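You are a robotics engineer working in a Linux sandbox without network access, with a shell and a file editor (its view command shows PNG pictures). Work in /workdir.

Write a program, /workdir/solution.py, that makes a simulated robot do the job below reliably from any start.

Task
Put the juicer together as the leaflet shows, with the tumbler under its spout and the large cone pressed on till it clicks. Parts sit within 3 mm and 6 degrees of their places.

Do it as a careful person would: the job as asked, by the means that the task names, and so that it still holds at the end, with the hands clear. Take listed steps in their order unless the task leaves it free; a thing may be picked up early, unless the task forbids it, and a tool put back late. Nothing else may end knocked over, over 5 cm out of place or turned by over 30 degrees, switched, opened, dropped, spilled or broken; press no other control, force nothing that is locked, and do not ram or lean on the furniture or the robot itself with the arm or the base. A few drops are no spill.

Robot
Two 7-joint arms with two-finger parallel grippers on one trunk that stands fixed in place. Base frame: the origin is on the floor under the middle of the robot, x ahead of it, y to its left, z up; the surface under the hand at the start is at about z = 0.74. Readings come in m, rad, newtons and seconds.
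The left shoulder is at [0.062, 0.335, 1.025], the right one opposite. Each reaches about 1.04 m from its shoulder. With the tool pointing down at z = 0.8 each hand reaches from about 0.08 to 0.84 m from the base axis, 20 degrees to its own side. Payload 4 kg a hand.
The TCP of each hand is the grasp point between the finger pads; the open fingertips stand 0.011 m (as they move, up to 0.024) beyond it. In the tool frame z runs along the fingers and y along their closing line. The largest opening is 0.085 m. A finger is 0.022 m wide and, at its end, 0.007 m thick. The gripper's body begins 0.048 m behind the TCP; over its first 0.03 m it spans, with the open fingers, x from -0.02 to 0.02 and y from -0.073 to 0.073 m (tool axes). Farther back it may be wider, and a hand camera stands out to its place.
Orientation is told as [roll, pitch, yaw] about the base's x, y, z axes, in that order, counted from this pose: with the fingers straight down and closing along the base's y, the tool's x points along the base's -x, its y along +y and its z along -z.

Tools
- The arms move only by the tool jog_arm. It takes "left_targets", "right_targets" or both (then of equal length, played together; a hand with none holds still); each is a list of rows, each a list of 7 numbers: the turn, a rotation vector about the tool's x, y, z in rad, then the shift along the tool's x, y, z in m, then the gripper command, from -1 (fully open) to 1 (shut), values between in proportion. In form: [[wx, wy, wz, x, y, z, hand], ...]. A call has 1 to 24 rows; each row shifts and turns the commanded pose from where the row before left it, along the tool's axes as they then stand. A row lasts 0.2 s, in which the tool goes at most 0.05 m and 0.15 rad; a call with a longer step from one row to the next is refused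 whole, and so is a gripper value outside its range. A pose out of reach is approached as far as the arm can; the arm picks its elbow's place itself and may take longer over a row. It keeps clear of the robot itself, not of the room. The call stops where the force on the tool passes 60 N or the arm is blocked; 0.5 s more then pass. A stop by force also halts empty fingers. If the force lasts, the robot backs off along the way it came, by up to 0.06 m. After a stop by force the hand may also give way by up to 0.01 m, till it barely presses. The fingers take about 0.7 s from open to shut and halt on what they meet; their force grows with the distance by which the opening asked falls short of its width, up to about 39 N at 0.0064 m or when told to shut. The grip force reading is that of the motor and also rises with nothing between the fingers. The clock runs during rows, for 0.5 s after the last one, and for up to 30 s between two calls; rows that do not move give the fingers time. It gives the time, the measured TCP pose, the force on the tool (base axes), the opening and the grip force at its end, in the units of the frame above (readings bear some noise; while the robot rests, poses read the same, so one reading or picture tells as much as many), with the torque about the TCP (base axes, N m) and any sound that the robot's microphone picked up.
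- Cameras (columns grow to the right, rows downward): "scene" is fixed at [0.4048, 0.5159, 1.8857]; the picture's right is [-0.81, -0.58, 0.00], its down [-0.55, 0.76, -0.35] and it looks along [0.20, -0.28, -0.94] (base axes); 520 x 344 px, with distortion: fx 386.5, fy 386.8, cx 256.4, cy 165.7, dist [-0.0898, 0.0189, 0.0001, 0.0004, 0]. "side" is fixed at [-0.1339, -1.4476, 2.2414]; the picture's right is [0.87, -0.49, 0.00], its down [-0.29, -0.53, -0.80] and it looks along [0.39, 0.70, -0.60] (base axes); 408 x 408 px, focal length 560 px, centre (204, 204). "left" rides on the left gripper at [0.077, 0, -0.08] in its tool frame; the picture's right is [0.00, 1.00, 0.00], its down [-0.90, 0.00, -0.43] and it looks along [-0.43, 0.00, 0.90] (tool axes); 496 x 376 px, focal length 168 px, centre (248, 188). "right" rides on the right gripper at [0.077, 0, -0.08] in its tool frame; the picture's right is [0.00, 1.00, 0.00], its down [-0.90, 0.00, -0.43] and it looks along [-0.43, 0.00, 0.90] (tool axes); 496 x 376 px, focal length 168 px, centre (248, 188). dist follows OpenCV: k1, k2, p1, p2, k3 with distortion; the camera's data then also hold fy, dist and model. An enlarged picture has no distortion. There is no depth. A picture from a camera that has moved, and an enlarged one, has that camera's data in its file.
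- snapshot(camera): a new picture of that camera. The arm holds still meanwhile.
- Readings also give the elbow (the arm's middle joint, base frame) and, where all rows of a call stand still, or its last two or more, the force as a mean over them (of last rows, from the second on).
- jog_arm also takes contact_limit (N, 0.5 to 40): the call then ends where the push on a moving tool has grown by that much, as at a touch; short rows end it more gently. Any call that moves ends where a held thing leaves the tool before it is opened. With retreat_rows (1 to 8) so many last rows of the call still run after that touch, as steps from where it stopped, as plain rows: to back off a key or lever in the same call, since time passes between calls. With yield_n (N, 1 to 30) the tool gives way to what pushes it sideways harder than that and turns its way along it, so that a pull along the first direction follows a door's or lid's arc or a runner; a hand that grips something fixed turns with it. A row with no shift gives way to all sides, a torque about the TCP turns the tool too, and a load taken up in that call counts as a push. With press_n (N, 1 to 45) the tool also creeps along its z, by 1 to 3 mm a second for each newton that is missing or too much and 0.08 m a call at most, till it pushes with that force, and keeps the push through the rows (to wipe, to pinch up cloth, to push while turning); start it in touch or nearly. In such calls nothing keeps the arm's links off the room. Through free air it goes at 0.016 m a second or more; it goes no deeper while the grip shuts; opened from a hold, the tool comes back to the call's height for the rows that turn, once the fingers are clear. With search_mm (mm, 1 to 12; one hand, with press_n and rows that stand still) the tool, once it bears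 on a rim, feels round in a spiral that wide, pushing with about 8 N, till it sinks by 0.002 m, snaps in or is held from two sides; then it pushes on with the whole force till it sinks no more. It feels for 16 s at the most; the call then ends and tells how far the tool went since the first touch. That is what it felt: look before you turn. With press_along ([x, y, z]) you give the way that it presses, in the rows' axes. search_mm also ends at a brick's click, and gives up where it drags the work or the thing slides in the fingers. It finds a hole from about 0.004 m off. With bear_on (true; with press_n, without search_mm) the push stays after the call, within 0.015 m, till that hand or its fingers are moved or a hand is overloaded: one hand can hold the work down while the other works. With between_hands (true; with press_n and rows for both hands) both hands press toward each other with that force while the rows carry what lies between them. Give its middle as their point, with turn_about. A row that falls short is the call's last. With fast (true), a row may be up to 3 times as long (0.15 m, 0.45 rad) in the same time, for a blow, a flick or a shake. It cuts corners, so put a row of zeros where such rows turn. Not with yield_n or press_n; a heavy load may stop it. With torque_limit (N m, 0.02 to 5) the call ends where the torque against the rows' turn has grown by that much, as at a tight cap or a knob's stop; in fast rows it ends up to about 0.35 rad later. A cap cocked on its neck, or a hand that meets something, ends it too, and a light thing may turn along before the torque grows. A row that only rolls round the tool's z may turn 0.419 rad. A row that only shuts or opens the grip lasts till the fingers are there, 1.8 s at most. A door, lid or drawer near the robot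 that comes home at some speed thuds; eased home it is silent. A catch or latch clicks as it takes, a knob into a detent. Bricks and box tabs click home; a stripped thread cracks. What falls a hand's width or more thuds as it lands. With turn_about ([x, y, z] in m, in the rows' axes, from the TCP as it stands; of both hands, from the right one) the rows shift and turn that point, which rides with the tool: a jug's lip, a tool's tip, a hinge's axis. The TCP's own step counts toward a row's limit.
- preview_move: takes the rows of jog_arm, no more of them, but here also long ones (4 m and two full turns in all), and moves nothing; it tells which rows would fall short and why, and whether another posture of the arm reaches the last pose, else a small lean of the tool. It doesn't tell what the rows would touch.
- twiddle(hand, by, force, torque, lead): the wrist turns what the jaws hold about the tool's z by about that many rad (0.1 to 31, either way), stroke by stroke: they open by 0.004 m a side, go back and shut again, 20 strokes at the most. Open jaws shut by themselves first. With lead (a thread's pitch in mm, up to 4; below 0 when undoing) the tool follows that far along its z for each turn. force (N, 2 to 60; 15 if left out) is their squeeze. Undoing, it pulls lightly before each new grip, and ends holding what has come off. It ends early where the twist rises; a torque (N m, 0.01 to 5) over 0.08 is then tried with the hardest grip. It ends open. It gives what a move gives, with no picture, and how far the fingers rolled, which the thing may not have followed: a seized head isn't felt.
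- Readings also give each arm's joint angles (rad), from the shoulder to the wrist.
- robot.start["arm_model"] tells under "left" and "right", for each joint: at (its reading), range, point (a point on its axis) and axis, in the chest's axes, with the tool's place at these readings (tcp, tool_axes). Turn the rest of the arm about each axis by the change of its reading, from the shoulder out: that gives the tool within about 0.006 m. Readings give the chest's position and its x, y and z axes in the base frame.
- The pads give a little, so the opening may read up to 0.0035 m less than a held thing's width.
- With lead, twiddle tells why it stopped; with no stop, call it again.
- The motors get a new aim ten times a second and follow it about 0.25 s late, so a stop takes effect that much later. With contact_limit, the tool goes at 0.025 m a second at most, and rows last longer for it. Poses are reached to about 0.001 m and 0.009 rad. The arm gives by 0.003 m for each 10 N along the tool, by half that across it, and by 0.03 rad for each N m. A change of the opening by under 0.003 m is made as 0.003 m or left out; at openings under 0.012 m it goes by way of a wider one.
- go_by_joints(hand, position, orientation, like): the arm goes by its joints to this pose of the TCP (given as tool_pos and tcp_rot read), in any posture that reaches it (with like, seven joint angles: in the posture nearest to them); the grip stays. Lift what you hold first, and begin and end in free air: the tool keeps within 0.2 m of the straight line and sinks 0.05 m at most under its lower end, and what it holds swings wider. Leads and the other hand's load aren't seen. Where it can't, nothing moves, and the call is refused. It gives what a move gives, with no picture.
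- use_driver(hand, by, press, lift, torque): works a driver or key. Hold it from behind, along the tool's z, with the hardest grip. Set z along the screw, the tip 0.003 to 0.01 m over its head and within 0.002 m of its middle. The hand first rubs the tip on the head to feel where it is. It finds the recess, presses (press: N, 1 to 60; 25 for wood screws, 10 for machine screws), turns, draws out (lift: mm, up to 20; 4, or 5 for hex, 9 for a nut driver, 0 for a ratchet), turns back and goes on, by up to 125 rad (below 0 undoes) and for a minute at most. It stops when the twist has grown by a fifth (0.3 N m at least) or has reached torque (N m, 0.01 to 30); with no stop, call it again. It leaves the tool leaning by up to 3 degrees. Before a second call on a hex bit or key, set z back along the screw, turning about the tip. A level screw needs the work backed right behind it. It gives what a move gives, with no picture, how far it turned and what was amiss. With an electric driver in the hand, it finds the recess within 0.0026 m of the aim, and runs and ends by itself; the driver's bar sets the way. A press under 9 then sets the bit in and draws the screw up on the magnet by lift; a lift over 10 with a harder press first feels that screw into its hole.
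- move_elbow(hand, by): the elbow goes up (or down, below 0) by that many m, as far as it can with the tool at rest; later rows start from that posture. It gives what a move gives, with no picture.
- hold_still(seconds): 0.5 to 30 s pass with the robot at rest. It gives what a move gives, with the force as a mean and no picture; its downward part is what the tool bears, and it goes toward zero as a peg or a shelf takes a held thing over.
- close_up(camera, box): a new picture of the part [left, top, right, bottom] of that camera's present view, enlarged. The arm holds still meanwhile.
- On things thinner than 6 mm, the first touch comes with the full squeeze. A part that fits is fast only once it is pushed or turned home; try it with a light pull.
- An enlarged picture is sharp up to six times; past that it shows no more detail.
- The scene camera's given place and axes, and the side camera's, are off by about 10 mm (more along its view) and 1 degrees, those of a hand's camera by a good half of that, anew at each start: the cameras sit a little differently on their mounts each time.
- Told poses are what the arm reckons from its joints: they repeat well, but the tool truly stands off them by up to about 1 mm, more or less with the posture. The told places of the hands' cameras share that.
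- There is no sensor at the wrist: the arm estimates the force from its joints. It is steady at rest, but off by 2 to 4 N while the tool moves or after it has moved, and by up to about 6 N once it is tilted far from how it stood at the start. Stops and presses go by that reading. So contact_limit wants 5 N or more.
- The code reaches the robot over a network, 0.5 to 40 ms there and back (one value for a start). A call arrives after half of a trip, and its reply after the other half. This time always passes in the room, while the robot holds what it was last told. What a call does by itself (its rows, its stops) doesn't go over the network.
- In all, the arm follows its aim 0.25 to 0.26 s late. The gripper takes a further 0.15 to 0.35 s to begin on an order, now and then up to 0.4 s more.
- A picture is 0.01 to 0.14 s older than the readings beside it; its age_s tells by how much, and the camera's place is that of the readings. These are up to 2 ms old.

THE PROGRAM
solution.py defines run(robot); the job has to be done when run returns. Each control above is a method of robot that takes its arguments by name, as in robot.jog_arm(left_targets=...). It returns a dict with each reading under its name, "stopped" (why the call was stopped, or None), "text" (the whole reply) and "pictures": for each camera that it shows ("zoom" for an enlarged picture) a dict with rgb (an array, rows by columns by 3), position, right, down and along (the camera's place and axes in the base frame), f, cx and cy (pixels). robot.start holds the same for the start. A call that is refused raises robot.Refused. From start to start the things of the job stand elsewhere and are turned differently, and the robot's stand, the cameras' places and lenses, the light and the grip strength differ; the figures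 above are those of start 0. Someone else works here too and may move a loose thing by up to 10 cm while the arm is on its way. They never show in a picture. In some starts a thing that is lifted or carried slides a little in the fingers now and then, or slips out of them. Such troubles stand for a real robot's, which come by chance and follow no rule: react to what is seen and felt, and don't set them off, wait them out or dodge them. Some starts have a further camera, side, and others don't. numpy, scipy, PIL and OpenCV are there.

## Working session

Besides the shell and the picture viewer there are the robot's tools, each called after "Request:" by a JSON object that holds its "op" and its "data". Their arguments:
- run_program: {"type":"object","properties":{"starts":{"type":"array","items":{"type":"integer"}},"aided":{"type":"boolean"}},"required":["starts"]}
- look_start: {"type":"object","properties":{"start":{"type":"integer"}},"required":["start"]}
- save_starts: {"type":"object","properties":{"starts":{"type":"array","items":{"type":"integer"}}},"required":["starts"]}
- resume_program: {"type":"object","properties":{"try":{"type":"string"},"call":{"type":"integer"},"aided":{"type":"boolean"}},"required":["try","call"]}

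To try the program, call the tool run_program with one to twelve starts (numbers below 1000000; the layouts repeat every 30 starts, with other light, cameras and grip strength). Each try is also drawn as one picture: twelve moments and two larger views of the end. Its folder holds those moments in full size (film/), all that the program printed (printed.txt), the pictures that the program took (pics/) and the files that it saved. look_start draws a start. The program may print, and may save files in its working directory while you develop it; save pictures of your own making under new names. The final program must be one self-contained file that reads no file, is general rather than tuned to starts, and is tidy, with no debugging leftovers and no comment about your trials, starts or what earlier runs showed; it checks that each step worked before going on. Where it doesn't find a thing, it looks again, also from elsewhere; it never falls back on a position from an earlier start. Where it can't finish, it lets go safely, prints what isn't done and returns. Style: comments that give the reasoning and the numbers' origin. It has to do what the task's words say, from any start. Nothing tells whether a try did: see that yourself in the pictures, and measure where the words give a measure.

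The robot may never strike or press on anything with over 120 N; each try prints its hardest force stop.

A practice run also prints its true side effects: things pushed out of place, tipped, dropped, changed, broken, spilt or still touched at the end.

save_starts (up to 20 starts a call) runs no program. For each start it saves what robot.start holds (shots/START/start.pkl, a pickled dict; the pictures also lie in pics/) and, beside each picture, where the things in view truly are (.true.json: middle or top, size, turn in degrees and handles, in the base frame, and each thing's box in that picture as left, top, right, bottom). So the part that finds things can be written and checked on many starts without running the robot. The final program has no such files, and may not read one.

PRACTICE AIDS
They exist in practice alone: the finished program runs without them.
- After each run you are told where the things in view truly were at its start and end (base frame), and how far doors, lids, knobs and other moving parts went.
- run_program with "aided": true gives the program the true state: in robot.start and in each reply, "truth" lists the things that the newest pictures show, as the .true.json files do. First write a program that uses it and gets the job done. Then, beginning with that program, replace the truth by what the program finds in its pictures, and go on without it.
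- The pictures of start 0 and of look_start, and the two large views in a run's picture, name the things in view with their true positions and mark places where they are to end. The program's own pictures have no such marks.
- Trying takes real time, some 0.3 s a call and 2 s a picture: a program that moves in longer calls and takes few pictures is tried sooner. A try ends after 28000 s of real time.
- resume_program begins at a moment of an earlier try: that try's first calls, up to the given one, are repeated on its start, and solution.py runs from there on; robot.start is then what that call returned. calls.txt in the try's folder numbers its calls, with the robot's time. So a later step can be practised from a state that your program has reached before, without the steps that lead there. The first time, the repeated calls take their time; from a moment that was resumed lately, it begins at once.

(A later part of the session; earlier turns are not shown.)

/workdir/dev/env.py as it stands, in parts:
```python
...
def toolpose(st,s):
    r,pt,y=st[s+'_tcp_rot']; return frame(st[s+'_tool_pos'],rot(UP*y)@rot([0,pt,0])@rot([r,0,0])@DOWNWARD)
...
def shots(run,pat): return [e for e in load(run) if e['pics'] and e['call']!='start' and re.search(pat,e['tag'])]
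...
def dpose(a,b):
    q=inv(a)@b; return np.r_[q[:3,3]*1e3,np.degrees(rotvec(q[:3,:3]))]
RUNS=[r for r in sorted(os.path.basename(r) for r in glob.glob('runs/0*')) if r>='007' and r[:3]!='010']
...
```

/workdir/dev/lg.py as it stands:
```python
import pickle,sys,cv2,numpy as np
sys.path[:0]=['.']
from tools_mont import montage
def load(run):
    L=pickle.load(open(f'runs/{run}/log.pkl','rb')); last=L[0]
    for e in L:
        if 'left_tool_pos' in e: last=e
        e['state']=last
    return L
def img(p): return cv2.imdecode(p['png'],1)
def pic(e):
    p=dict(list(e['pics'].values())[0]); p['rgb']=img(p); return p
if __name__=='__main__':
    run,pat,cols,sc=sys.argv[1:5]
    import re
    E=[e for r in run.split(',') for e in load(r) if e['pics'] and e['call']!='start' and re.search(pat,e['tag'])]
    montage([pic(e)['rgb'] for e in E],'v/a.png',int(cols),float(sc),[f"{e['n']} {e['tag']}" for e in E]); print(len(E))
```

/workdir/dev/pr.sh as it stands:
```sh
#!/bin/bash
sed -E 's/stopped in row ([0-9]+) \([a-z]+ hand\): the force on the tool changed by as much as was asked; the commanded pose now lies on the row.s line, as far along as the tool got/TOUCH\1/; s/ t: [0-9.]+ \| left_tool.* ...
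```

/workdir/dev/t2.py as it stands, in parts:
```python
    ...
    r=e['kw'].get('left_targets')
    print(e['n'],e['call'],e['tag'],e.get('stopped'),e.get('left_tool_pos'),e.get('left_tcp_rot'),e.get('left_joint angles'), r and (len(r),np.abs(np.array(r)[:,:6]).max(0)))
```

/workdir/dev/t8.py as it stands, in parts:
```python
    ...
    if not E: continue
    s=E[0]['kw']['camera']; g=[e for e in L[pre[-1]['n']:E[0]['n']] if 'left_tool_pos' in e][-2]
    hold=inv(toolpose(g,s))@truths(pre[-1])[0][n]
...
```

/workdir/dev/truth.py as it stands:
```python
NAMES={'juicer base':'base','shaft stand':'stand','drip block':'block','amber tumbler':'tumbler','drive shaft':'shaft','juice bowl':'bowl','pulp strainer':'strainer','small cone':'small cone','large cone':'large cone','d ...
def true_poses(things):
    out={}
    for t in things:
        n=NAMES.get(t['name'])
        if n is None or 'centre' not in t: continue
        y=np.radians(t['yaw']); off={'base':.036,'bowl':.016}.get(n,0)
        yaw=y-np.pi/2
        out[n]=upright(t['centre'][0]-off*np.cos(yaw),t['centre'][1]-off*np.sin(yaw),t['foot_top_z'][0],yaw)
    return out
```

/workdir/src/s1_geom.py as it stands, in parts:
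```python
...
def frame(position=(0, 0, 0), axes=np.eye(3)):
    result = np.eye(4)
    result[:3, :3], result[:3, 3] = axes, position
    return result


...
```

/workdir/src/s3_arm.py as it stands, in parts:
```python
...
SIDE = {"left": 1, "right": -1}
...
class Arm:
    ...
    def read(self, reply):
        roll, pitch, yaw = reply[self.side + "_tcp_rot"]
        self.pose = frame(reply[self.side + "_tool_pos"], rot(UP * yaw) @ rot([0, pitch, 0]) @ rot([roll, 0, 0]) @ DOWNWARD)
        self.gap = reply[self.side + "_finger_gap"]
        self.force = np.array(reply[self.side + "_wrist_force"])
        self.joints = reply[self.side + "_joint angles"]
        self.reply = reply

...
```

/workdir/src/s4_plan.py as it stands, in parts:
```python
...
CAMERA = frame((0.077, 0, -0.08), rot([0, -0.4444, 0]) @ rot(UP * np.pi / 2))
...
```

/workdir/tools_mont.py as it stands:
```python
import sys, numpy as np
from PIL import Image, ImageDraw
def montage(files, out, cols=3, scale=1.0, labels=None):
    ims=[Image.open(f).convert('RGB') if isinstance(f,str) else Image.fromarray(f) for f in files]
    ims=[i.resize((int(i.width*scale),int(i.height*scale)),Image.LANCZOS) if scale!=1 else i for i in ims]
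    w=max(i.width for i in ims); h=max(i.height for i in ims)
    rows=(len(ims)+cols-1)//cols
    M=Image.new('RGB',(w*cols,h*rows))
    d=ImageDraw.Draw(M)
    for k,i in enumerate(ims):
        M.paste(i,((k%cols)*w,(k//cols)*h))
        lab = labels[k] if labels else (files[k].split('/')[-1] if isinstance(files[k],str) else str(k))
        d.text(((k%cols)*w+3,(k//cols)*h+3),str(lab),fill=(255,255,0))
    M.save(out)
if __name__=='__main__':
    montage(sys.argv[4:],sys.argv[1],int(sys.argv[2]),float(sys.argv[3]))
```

View /workdir/start0/pics/000_scene.png

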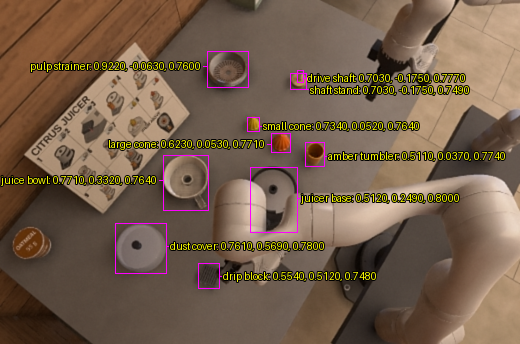

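```bash
cd /workdir && python dev/lg.py 007_start2 'pre|held|hover|after|base before' 6 0.55; cat runs/007_start2/printed.txt | bash dev/pr.sh | cut -c1-170 | head -90
```

```text
40
== block right lean -10
  at grip None [ 0.7 -0.6  0. ] roll model/real 1.18 0.927 elbow [0.3501, -0.17, 1.2851]
  gap 0.0539
  at hover [ 1.  -0.7  0. ] roll model/real 2.27 1.96 elbow [0.397, -0.168, 1.2192] [-0.3  1.5 -0.8]
   TRUE block [109.2   0.4  30. ] yaw 180 tilt 0 [0.77, 0.787]
  down TOUCH12 [ 0.8 -0.3  0.5] [-1.3  2.2  1.4]
   TRUE block [110.2   0.5  14. ] yaw 180 tilt 0 [0.754, 0.77]
   TRUE block [110.2   0.5  14. ] yaw 180 tilt 0 [0.754, 0.77]
   TRUE base [0. 0. 0.] yaw 0 tilt 0 [0.74, 0.86]
== tumbler right lean 10
  at grip None [-0.  -0.  -0.7] roll model/real -0.9 -0.962 elbow [0.329, -0.2961, 1.3459]
  gap 0.0517
  at hover [ 0.7 -0.5 -0.1] roll model/real -0.87 -0.955 elbow [0.344, -0.1291, 1.2621] [-1.1 -0.1 -2.3]
   TRUE tumbler [109.2   0.4  42. ] yaw 45 tilt 0 [0.782, 0.851]
  down TOUCH11 [ 1.5 -0.4 -0.6] [-1.8  1.4  0.6]
   TRUE tumbler [108.2   0.3  30. ] yaw 45 tilt 0 [0.77, 0.838]
   TRUE tumbler [108.2   0.3  30. ] yaw 45 tilt 0 [0.77, 0.838]
   TRUE base [0. 0. 0.] yaw 0 tilt 0 [0.74, 0.86]
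== shaft left lean 15
  at grip None [ 2.   0.3 -0.8] roll model/real 0.96 1.077 elbow [0.2751, 0.0771, 1.2842]
  gap 0.0121
  at hover [ 1.5  1.6 -1. ] roll model/real 0.37 0.489 elbow [0.366, 0.2409, 1.3001] [ 0.1 -0.8  1.8]
   TRUE shaft [  1.   -1.1 132. ] yaw 0 tilt 0 [0.872, 0.938]
  down TOUCH20 [ 1.2  1.1 -1.7] [ 0.3 -1.4  1.8]
   TRUE shaft [  1.   -1.1 105. ] yaw 0 tilt 0 [0.845, 0.911]
   TRUE shaft [  1.   -1.1 105. ] yaw 0 tilt 0 [0.845, 0.911]
   TRUE base [0. 0. 0.] yaw 0 tilt 0 [0.74, 0.86]
== bowl left lean 15
  at grip None [-0.1  0.8  0.3] roll model/real -0.85 -0.546 elbow [0.426, 0.398, 1.2209]
  gap 0.0317
  at hover [-0.6  0.3 -1.9] roll model/real 0.05 0.182 elbow [0.3621, 0.256, 1.3081] [ 0.   0.9 -0.6]
   TRUE bowl [-1.00e-01  2.00e-01  1.81e+02] yaw 0 tilt 0 [0.921, 0.97]
  down TOUCH20 [0.4 1.2 0.6] [ 0.6 -1.8  1.8]
   TRUE bowl [-1.00e-01 -0.00e+00  1.05e+02] yaw 1 tilt 0 [0.845, 0.893]
   TRUE bowl [-1.00e-01 -0.00e+00  1.05e+02] yaw 1 tilt 0 [0.845, 0.893]
   TRUE base [0. 0. 0.] yaw 0 tilt 0 [0.74, 0.86]
== strainer left lean 20
  at grip None [ 0.  -0.3 -0.1] roll model/real -0.65 -0.4 elbow [0.4101, 0.181, 1.206]
  gap 0.004
  at hover [-0.3 -0.5  0.7] roll model/real -0.56 -0.337 elbow [0.339, 0.291, 1.3381] [-0.7  1.6 -1.1]
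   TRUE strainer [ -2.5   3.7 183. ] yaw 11 tilt 0 [0.923, 0.965]
  down TOUCH16 [ 0.8 -1.1 34.8] [-1.9 -0.9  4.3]
   TRUE strainer [ -3.3   1.6 158. ] yaw 13 tilt 8 [0.898, 0.964]
  search [-1.3 -1.   3.2] [-1.7  1.   3.2]
   TRUE strainer [ -0.5   3.8 129. ] yaw 12 tilt 4 [0.869, 0.918]
   TRUE strainer [  0.8   0.9 130. ] yaw 14 tilt 0 [0.87, 0.91]
   TRUE base [0. 0. 0.] yaw 0 tilt 0 [0.74, 0.86]
== small cone left lean 15
  at grip None [0.9 0.3 0.4] roll model/real -2.33 -1.285 elbow [0.301, 0.5151, 1.3161]
  gap 0.0405
  at hover [-0.3 -1.3 -0.3] roll model/real 0.05 0.134 elbow [0.3579, 0.2449, 1.3102] [0.  0.7 1.4]
   TRUE small cone [ -0.3   1.8 183. ] yaw 60 tilt 0 [0.923, 0.971]
  down TOUCH11 [ 0.1 -1.9 35.7] [0.1 0.3 0.9]
   TRUE small cone [ -0.4   2.8 170. ] yaw 60 tilt 0 [0.91, 0.958]
  search [1.8 1.  1.1] [-1.9 -1.6  7.9]
   TRUE small cone [ -2.1  -0.3 135. ] yaw 61 tilt 2 [0.875, 0.925]
   TRUE small cone [ 9.00e-01 -1.00e-01  1.36e+02] yaw 61 tilt 0 [0.876, 0.924]
   TRUE base [0. 0. 0.] yaw 0 tilt 0 [0.74, 0.86]
== large cone right lean 25
  at grip None [ 2.  -0.1 -0.4] roll model/real -1.52 -1.257 elbow [0.3761, -0.186, 1.2629]
  gap 0.0557
  at hover [ 1.7 -1.2 -0.1] roll model/real -0.17 -0.291 elbow [0.3508, -0.1891, 1.294] [-2.1  1.4 -1. ]
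   TRUE large cone [ -0.3   1.8 195. ] yaw -165 tilt 0 [0.935, 0.997]
  down TOUCH11 [1.8 0.1 2.5] [-0.5  3.7  1.2]
  press [ 5.2  2.6 -3.3] [-5.4  0.7  4.1]| heard: snap | stops so far: 1 | stopped in row 12 (right hand): the arm was blocked (hand on something outside); the commanded 
   TRUE large cone [ -4.9  -2.6 134. ] yaw -168 tilt 5 [0.874, 0.941]
   TRUE large cone [ -0.   -1.1 136. ] yaw -168 tilt 0 [0.876, 0.938]
   TRUE base [0. 0. 0.] yaw 0 tilt 0 [0.74, 0.86]
== cover left lean 20
  at grip None [-1.1 -0.7 -1.6] roll model/real -0.03 0.042 elbow [0.376, 0.4179, 1.289]
  gap 0.0235
  at hover [-0.6 -0.6 -1.9] roll model/real 0.06 0.117 elbow [0.3251, 0.2509, 1.342] [-0.6  0.4 -0.5]
   TRUE cover [  0.8   0.9 211. ] yaw 30 tilt 0 [0.951, 1.032]
  down TOUCH9 [-0.8  0.   0.1] [-1.1  1.1  1.1]
   TRUE cover [  0.8   0.9 156. ] yaw 30 tilt 0 [0.896, 0.976]
   TRUE cover [  0.8   0.9 156. ] yaw 30 tilt 0 [0.896, 0.976]
   TRUE base [0. 0. 0.] yaw 0 tilt 0 [0.74, 0.86]
```

View /workdir/v/a.png

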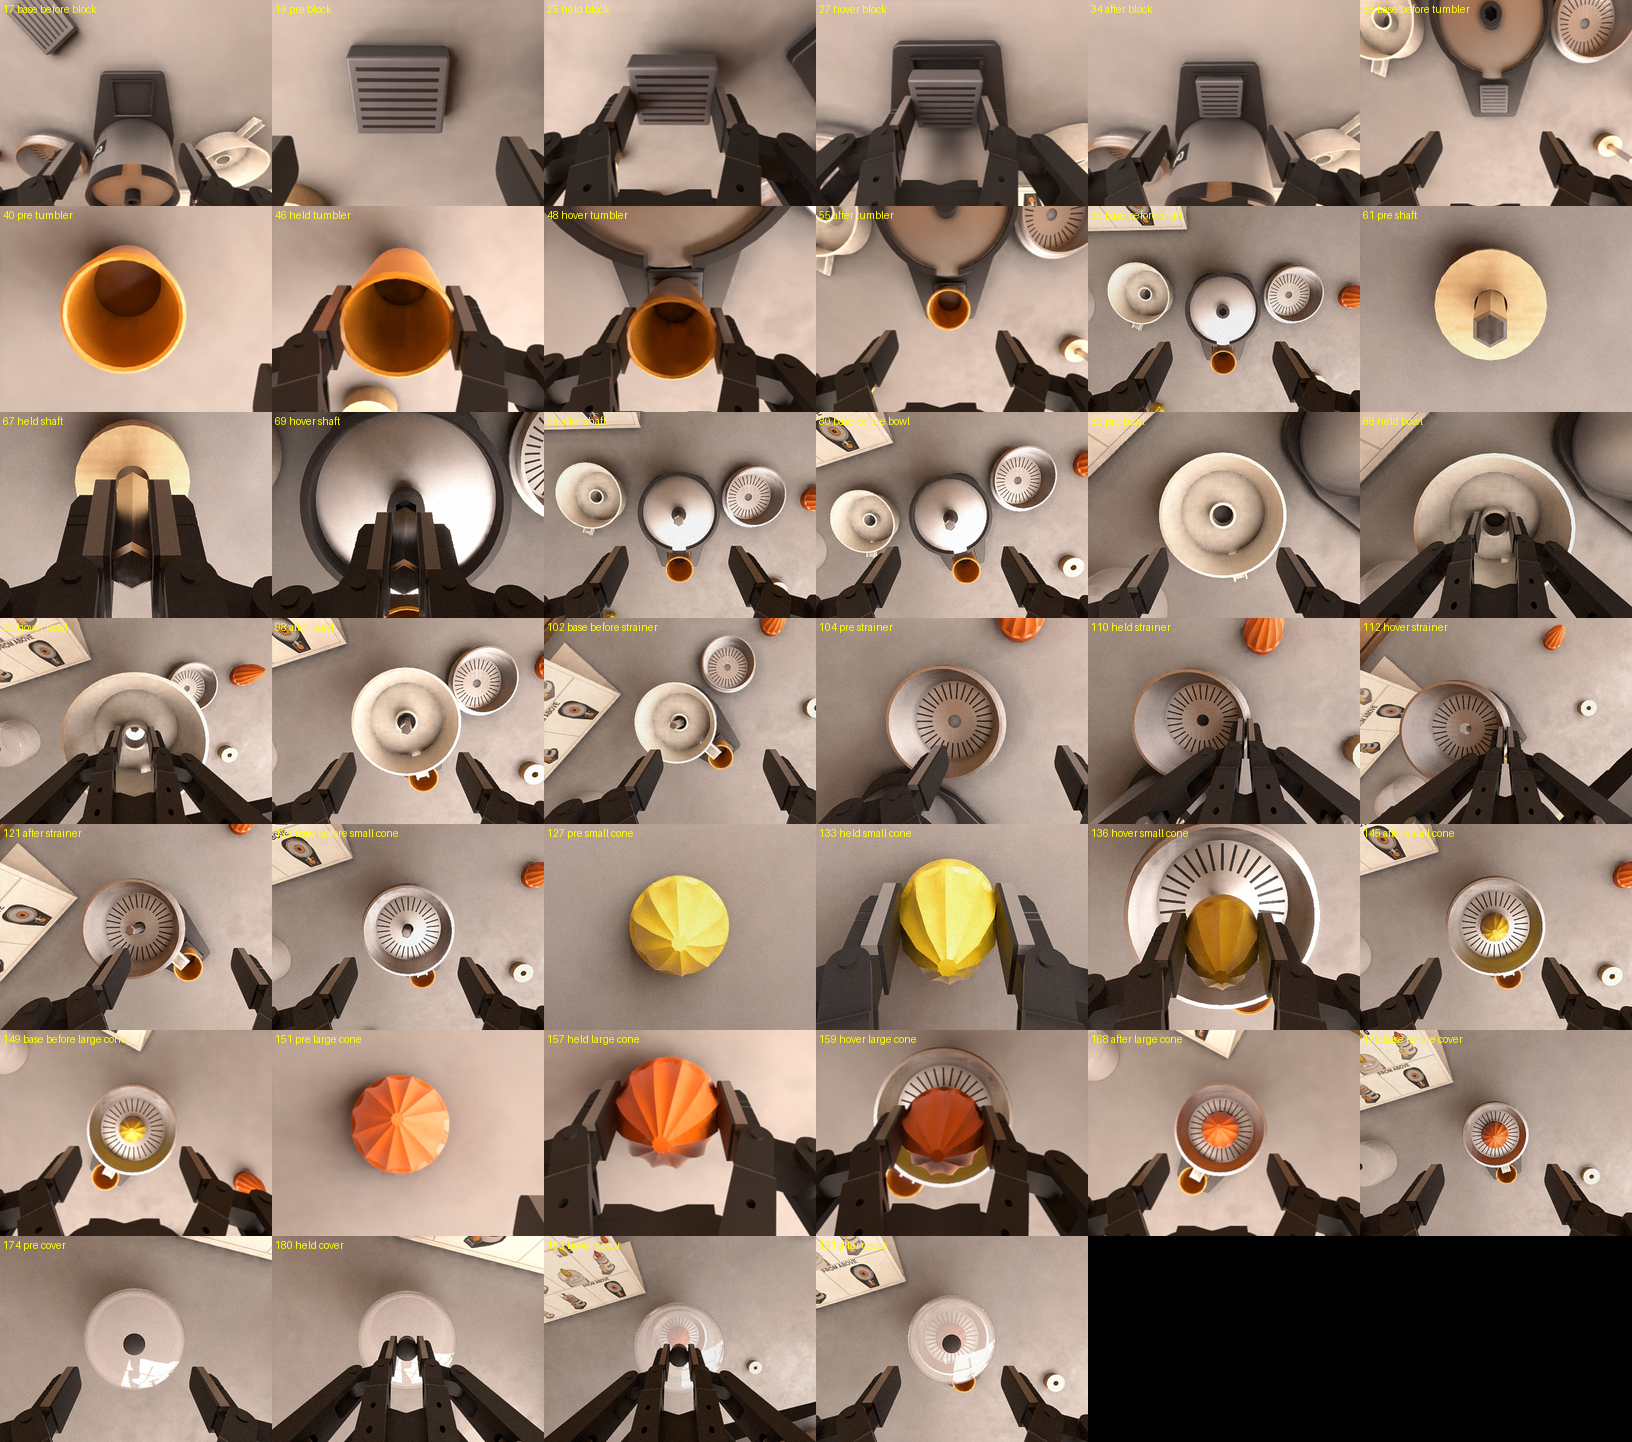

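```bash
cd /workdir && cat > dev/t9.py <<'E'
exec(open('dev/env.py').read())
np.set_printoptions(precision=3)
D=[]
for run in RUNS[:9]:
    for e in shots(run,'.'):
        s=e['kw']['camera']
        if s not in SIDE: continue
        p=list(e['pics'].values())[0]
        C=frame(p['position'],np.array([p['right'],p['down'],p['along']]).T)
        D.append(dpose(toolpose(e['state'],s)@CAMERA,C))
D=np.array(D); print(np.percentile(np.abs(D),[50,90,100],axis=0)); print(D.mean(0)); print({k:v for k,v in p.items() if k!='png'}, [k for k in e if k not in('pics','truth','state')])
for i in range(20):
    st=pickle.load(open(f'shots/{i}/start.pkl','rb'))
    print(i,[(round(p['f'],1),p['cx'],p['cy'],p['rgb'].shape[:2],'dist' in p) for s,p in st['pictures'].items() if s in SIDE], st['chest position'])
E
python dev/t9.py; python - <<'E'
import sys,cv2; sys.path[:0]=['/workdir']
from tools_mont import montage
import glob
ims=[cv2.imread(f'/workdir/shots/{i}/pics/000_scene.png')[...,::-1] for i in range(20)]
montage(ims,'/workdir/v/a.png',5,.6,[str(i) for i in range(20)])
E
```

```text
[[0.206 0.204 0.640 0.044 0.042 0.039]
 [2.025 0.446 0.943 0.104 0.088 0.108]
 [2.480 0.702 1.240 0.202 0.165 0.170]]
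[ 0.752 -0.209 -0.408 -0.014 -0.020 -0.011]
{'position': array([0.670, 0.063, 1.092]), 'right': array([-0.886, -0.464,  0.005]), 'down': array([-0.446,  0.854,  0.267]), 'along': array([-0.128,  0.235, -0.964]), 'f': 252.5, 'cx': 248.7, 'cy': 204.5, 'age_s': 0.043} ['stopped', 'text', '1.50 times; it has an f, cx and cy of its own', 'call', 'kw', 'tag', 'n']
0 [(168.5, 248.0, 188.0, (376, 496), False), (168.5, 248.0, 188.0, (376, 496), False)] [-0.0003, 0.0001, 1.025]
1 [(168.5, 248.0, 188.0, (376, 496), False), (168.5, 248.0, 188.0, (376, 496), False)] [0.0, 0.0001, 1.0247]
2 [(168.5, 248.0, 188.0, (376, 496), False), (168.5, 248.0, 188.0, (376, 496), False)] [-0.0, -0.0, 1.0247]
3 [(168.5, 248.0, 188.0, (376, 496), False), (168.5, 248.0, 188.0, (376, 496), False)] [0.0, 0.0001, 1.0247]
4 [(168.5, 248.0, 188.0, (376, 496), False), (168.5, 248.0, 188.0, (376, 496), False)] [0.0001, -0.0, 1.0247]
5 [(168.5, 248.0, 188.0, (376, 496), False), (168.5, 248.0, 188.0, (376, 496), False)] [-0.0, 0.0001, 1.0248]
6 [(168.5, 248.0, 188.0, (376, 496), False), (168.5, 248.0, 188.0, (376, 496), False)] [0.0, -0.0, 1.0249]
7 [(168.5, 248.0, 188.0, (376, 496), False), (168.5, 248.0, 188.0, (376, 496), False)] [0.0001, 0.0, 1.0248]
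8 [(168.5, 248.0, 188.0, (376, 496), False), (168.5, 248.0, 188.0, (376, 496), False)] [0.0, -0.0, 1.0249]
9 [(168.5, 248.0, 188.0, (376, 496), False), (168.5, 248.0, 188.0, (376, 496), False)] [-0.0001, 0.0, 1.0249]
10 [(168.5, 248.0, 188.0, (376, 496), False), (168.5, 248.0, 188.0, (376, 496), False)] [-0.0, 0.0001, 1.025]
11 [(168.5, 248.0, 188.0, (376, 496), False), (168.5, 248.0, 188.0, (376, 496), False)] [0.0001, -0.0, 1.0249]
12 [(168.5, 248.0, 188.0, (376, 496), False), (168.5, 248.0, 188.0, (376, 496), False)] [-0.0, -0.0, 1.0247]
13 [(168.5, 248.0, 188.0, (376, 496), False), (168.5, 248.0, 188.0, (376, 496), False)] [0.0001, -0.0001, 1.0247]
14 [(168.5, 248.0, 188.0, (376, 496), False), (168.5, 248.0, 188.0, (376, 496), False)] [-0.0, 0.0, 1.0248]
15 [(168.5, 248.0, 188.0, (376, 496), False), (168.5, 248.0, 188.0, (376, 496), False)] [0.0, 0.0001, 1.0247]
16 [(168.5, 248.0, 188.0, (376, 496), False), (168.5, 248.0, 188.0, (376, 496), False)] [-0.0002, 0.0, 1.0249]
17 [(168.5, 248.0, 188.0, (376, 496), False), (168.5, 248.0, 188.0, (376, 496), False)] [-0.0001, 0.0, 1.0249]
18 [(168.5, 248.0, 188.0, (376, 496), False), (168.5, 248.0, 188.0, (376, 496), False)] [0.0001, -0.0002, 1.0248]
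19 [(168.5, 248.0, 188.0, (376, 496), False), (168.5, 248.0, 188.0, (376, 496), False)] [-0.0001, -0.0001, 1.0249]
```

View /workdir/v/a.png

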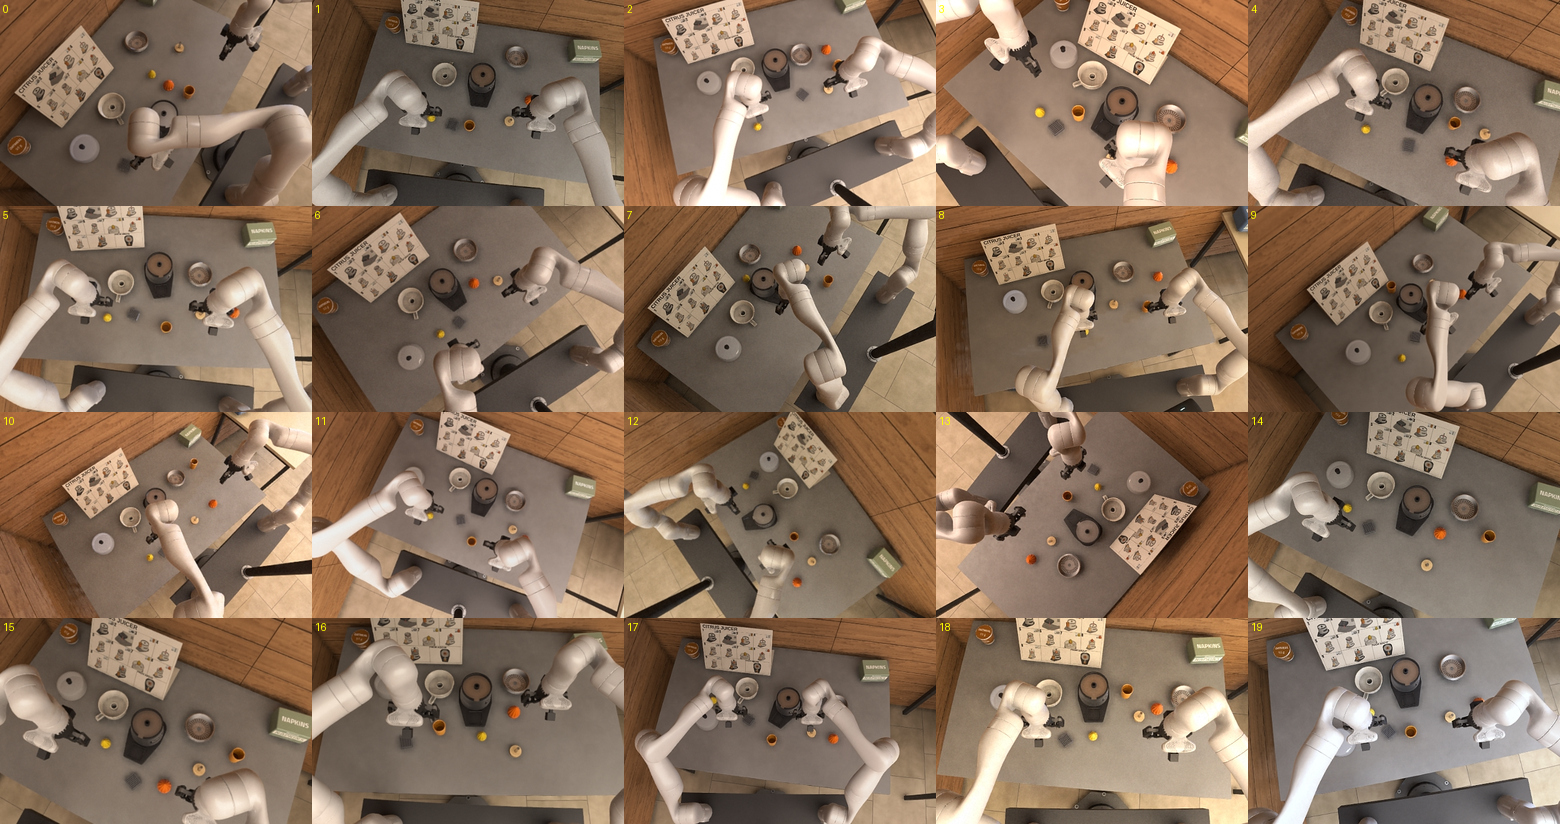

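```bash
cd /workdir && cat > dev/t9.py <<'E'
exec(open('dev/env.py').read())
np.set_printoptions(precision=2)
for run in RUNS[:6]:
  for side in SIDE:
    D=[]
    for e in shots(run,'.'):
        s=e['kw']['camera']
        if s!=side: continue
        p=list(e['pics'].values())[0]
        C=frame(p['position'],np.array([p['right'],p['down'],p['along']]).T)
        D.append(dpose(toolpose(e['state'],s)@CAMERA,C))
    D=np.array(D); print(run,side,D.mean(0),D.std(0))
print(repr(p['position'].tolist()),p['right'].tolist(),e['state']['left_tool_pos'],e['state']['left_tcp_rot'])
L=load('008_start0')
for e in L:
    if e.get('stopped'): print(e['n'],e['stopped'][:200],e.get('heard'))
print([k for k in L[20]]); print(L[20]['text'][:900])
print(L[0]['truth'][0])
E
python dev/t9.py; cat runs/008_start0/calls.txt | tail -5 | cut -c1-200; cat tools_mont.py
```

```text
007_start2 left [ 0.07 -0.18 -0.77 -0.00 -0.06 -0.09] [0.15 0.14 0.15 0.04 0.03 0.04]
007_start2 right [ 1.94 -0.24  0.28  0.02 -0.02 -0.07] [0.12 0.11 0.16 0.04 0.08 0.05]
007_start4 left [ 0.03 -0.13 -0.77 -0.06 -0.04  0.01] [0.16 0.13 0.12 0.04 0.03 0.04]
007_start4 right [ 1.88 -0.25  0.23 -0.01 -0.03 -0.00] [0.21 0.17 0.13 0.05 0.04 0.04]
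007_start5 left [ 0.04 -0.19 -0.77 -0.06  0.03 -0.01] [0.14 0.18 0.16 0.09 0.06 0.04]
007_start5 right [ 1.94 -0.35  0.16 -0.11 -0.02 -0.02] [0.09 0.16 0.17 0.03 0.06 0.03]
008_start0 left [ 0.04 -0.22 -0.75 -0.06 -0.04  0.10] [0.12 0.19 0.19 0.05 0.03 0.04]
008_start0 right [ 1.90 -0.16  0.25 -0.05 -0.04  0.09] [0.12 0.14 0.07 0.03 0.04 0.03]
008_start10 left [ 0.09 -0.18 -0.80  0.02 -0.02 -0.02] [0.15 0.15 0.15 0.06 0.04 0.03]
008_start10 right [ 1.94 -0.29  0.18  0.04  0.01 -0.02] [0.17 0.16 0.15 0.04 0.04 0.04]
008_start3 left [ 0.04 -0.19 -0.78  0.05 -0.07  0.02] [0.14 0.22 0.14 0.04 0.04 0.04]
008_start3 right [ 1.95 -0.35  0.23  0.05 -0.03  0.05] [0.18 0.21 0.12 0.03 0.05 0.05]
[0.8102, -0.1406, 0.9905] [-0.096, -0.9954, 0.0025] [0.3598, 0.52, 1.0797] [0.0, -0.002, 1.903]
47 stopped in row 11 (left hand): the force on the tool changed by as much as was asked; the commanded pose now lies on the row's line, as far along as the tool got None
75 stopped in row 10 (left hand): the force on the tool changed by as much as was asked; the commanded pose now lies on the row's line, as far along as the tool got None
98 stopped in row 5 (right hand): the held thing left the tool; the commanded pose is now the measured one None
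['stopped', 'text', 't', 'left_tool_pos', 'left_tcp_rot', 'left_wrist_force', 'left_moment', 'left_finger_gap', 'left_gripper_force', 'left_joint angles', 'left_elbow', 'right_tool_pos', 'right_tcp_rot', 'right_wrist_force', 'right_moment', 'right_finger_gap', 'right_gripper_force', 'right_joint angles', 'right_elbow', "right joints allow a turn about the tool's z of", 'chest position', 'chest axes', 'truth', 'pics', 'call', 'kw', 'tag', 'n', 'state']
t: 32.5
left_tool_pos: [0.3595, 0.5204, 1.0801]
left_tcp_rot: [0.0, 0.0, 1.9]
left_wrist_force: [1.1, 2.6, -1.8]
left_moment: [-0.39, 0.19, 0.05]
left_finger_gap: 0.0852
left_gripper_force: 0.1
left_joint angles: [-0.162, 0.105, 0.463, 1.648, -0.049, 1.401, 1.869]
left_elbow: [0.1049, 0.3441, 1.4432]
right_tool_pos: [0.5001, -0.0094, 1.0803]
right_tcp_rot: [0.002, 0.15, 3.138]
right_wrist_force: [-0.9, 0.4, -0.5]
right_moment: [0.0, -0.08, 0.12]
right_finger_gap: 0.0852
right_gripper_force: 0.0
right_joint angles: [0.552, 0.494, -0.236, 1.122, 0.216, 1.431, -0.777]
right_elbow: [0.232, -0.2311, 1.3959]
right joints allow a turn about the tool's z of: [2.443, -4.189]
chest position: [-0.0003, 0.0001, 1.025]
chest axes: [[1.0, 0.0001, 0.0], [-0.0001, 1.0, 0.0], [0.0, 0.0, 1.0]]
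{'name': 'juicer base', 'centre': [0.512, 0.249, 0.8], 'size': [0.156, 0.228, 0.12], 'yaw': -129.0, 'tilt': 0, 'foot_top_z': [0.74, 0.86]}
97 139.4 s jog_arm
98 141.2 s jog_arm
99 143.7 s hold_still
100 143.7 s snapshot
101 143.7 s snapshot
import sys, numpy as np
from PIL import Image, ImageDraw
def montage(files, out, cols=3, scale=1.0, labels=None):
    ims=[Image.open(f).convert('RGB') if isinstance(f,str) else Image.fromarray(f) for f in files]
    ims=[i.resize((int(i.width*scale),int(i.height*scale)),Image.LANCZOS) if scale!=1 else i for i in ims]
    w=max(i.width for i in ims); h=max(i.height for i in ims)
    rows=(len(ims)+cols-1)//cols
    M=Image.new('RGB',(w*cols,h*rows))
    d=ImageDraw.Draw(M)
    for k,i in enumerate(ims):
        M.paste(i,((k%cols)*w,(k//cols)*h))
        lab = labels[k] if labels else (files[k].split('/')[-1] if isinstance(files[k],str) else str(k))
        d.text(((k%cols)*w+3,(k//cols)*h+3),str(lab),fill=(255,255,0))
    M.save(out)
if __name__=='__main__':
    montage(sys.argv[4:],sys.argv[1],int(sys.argv[2]),float(sys.argv[3]))
```

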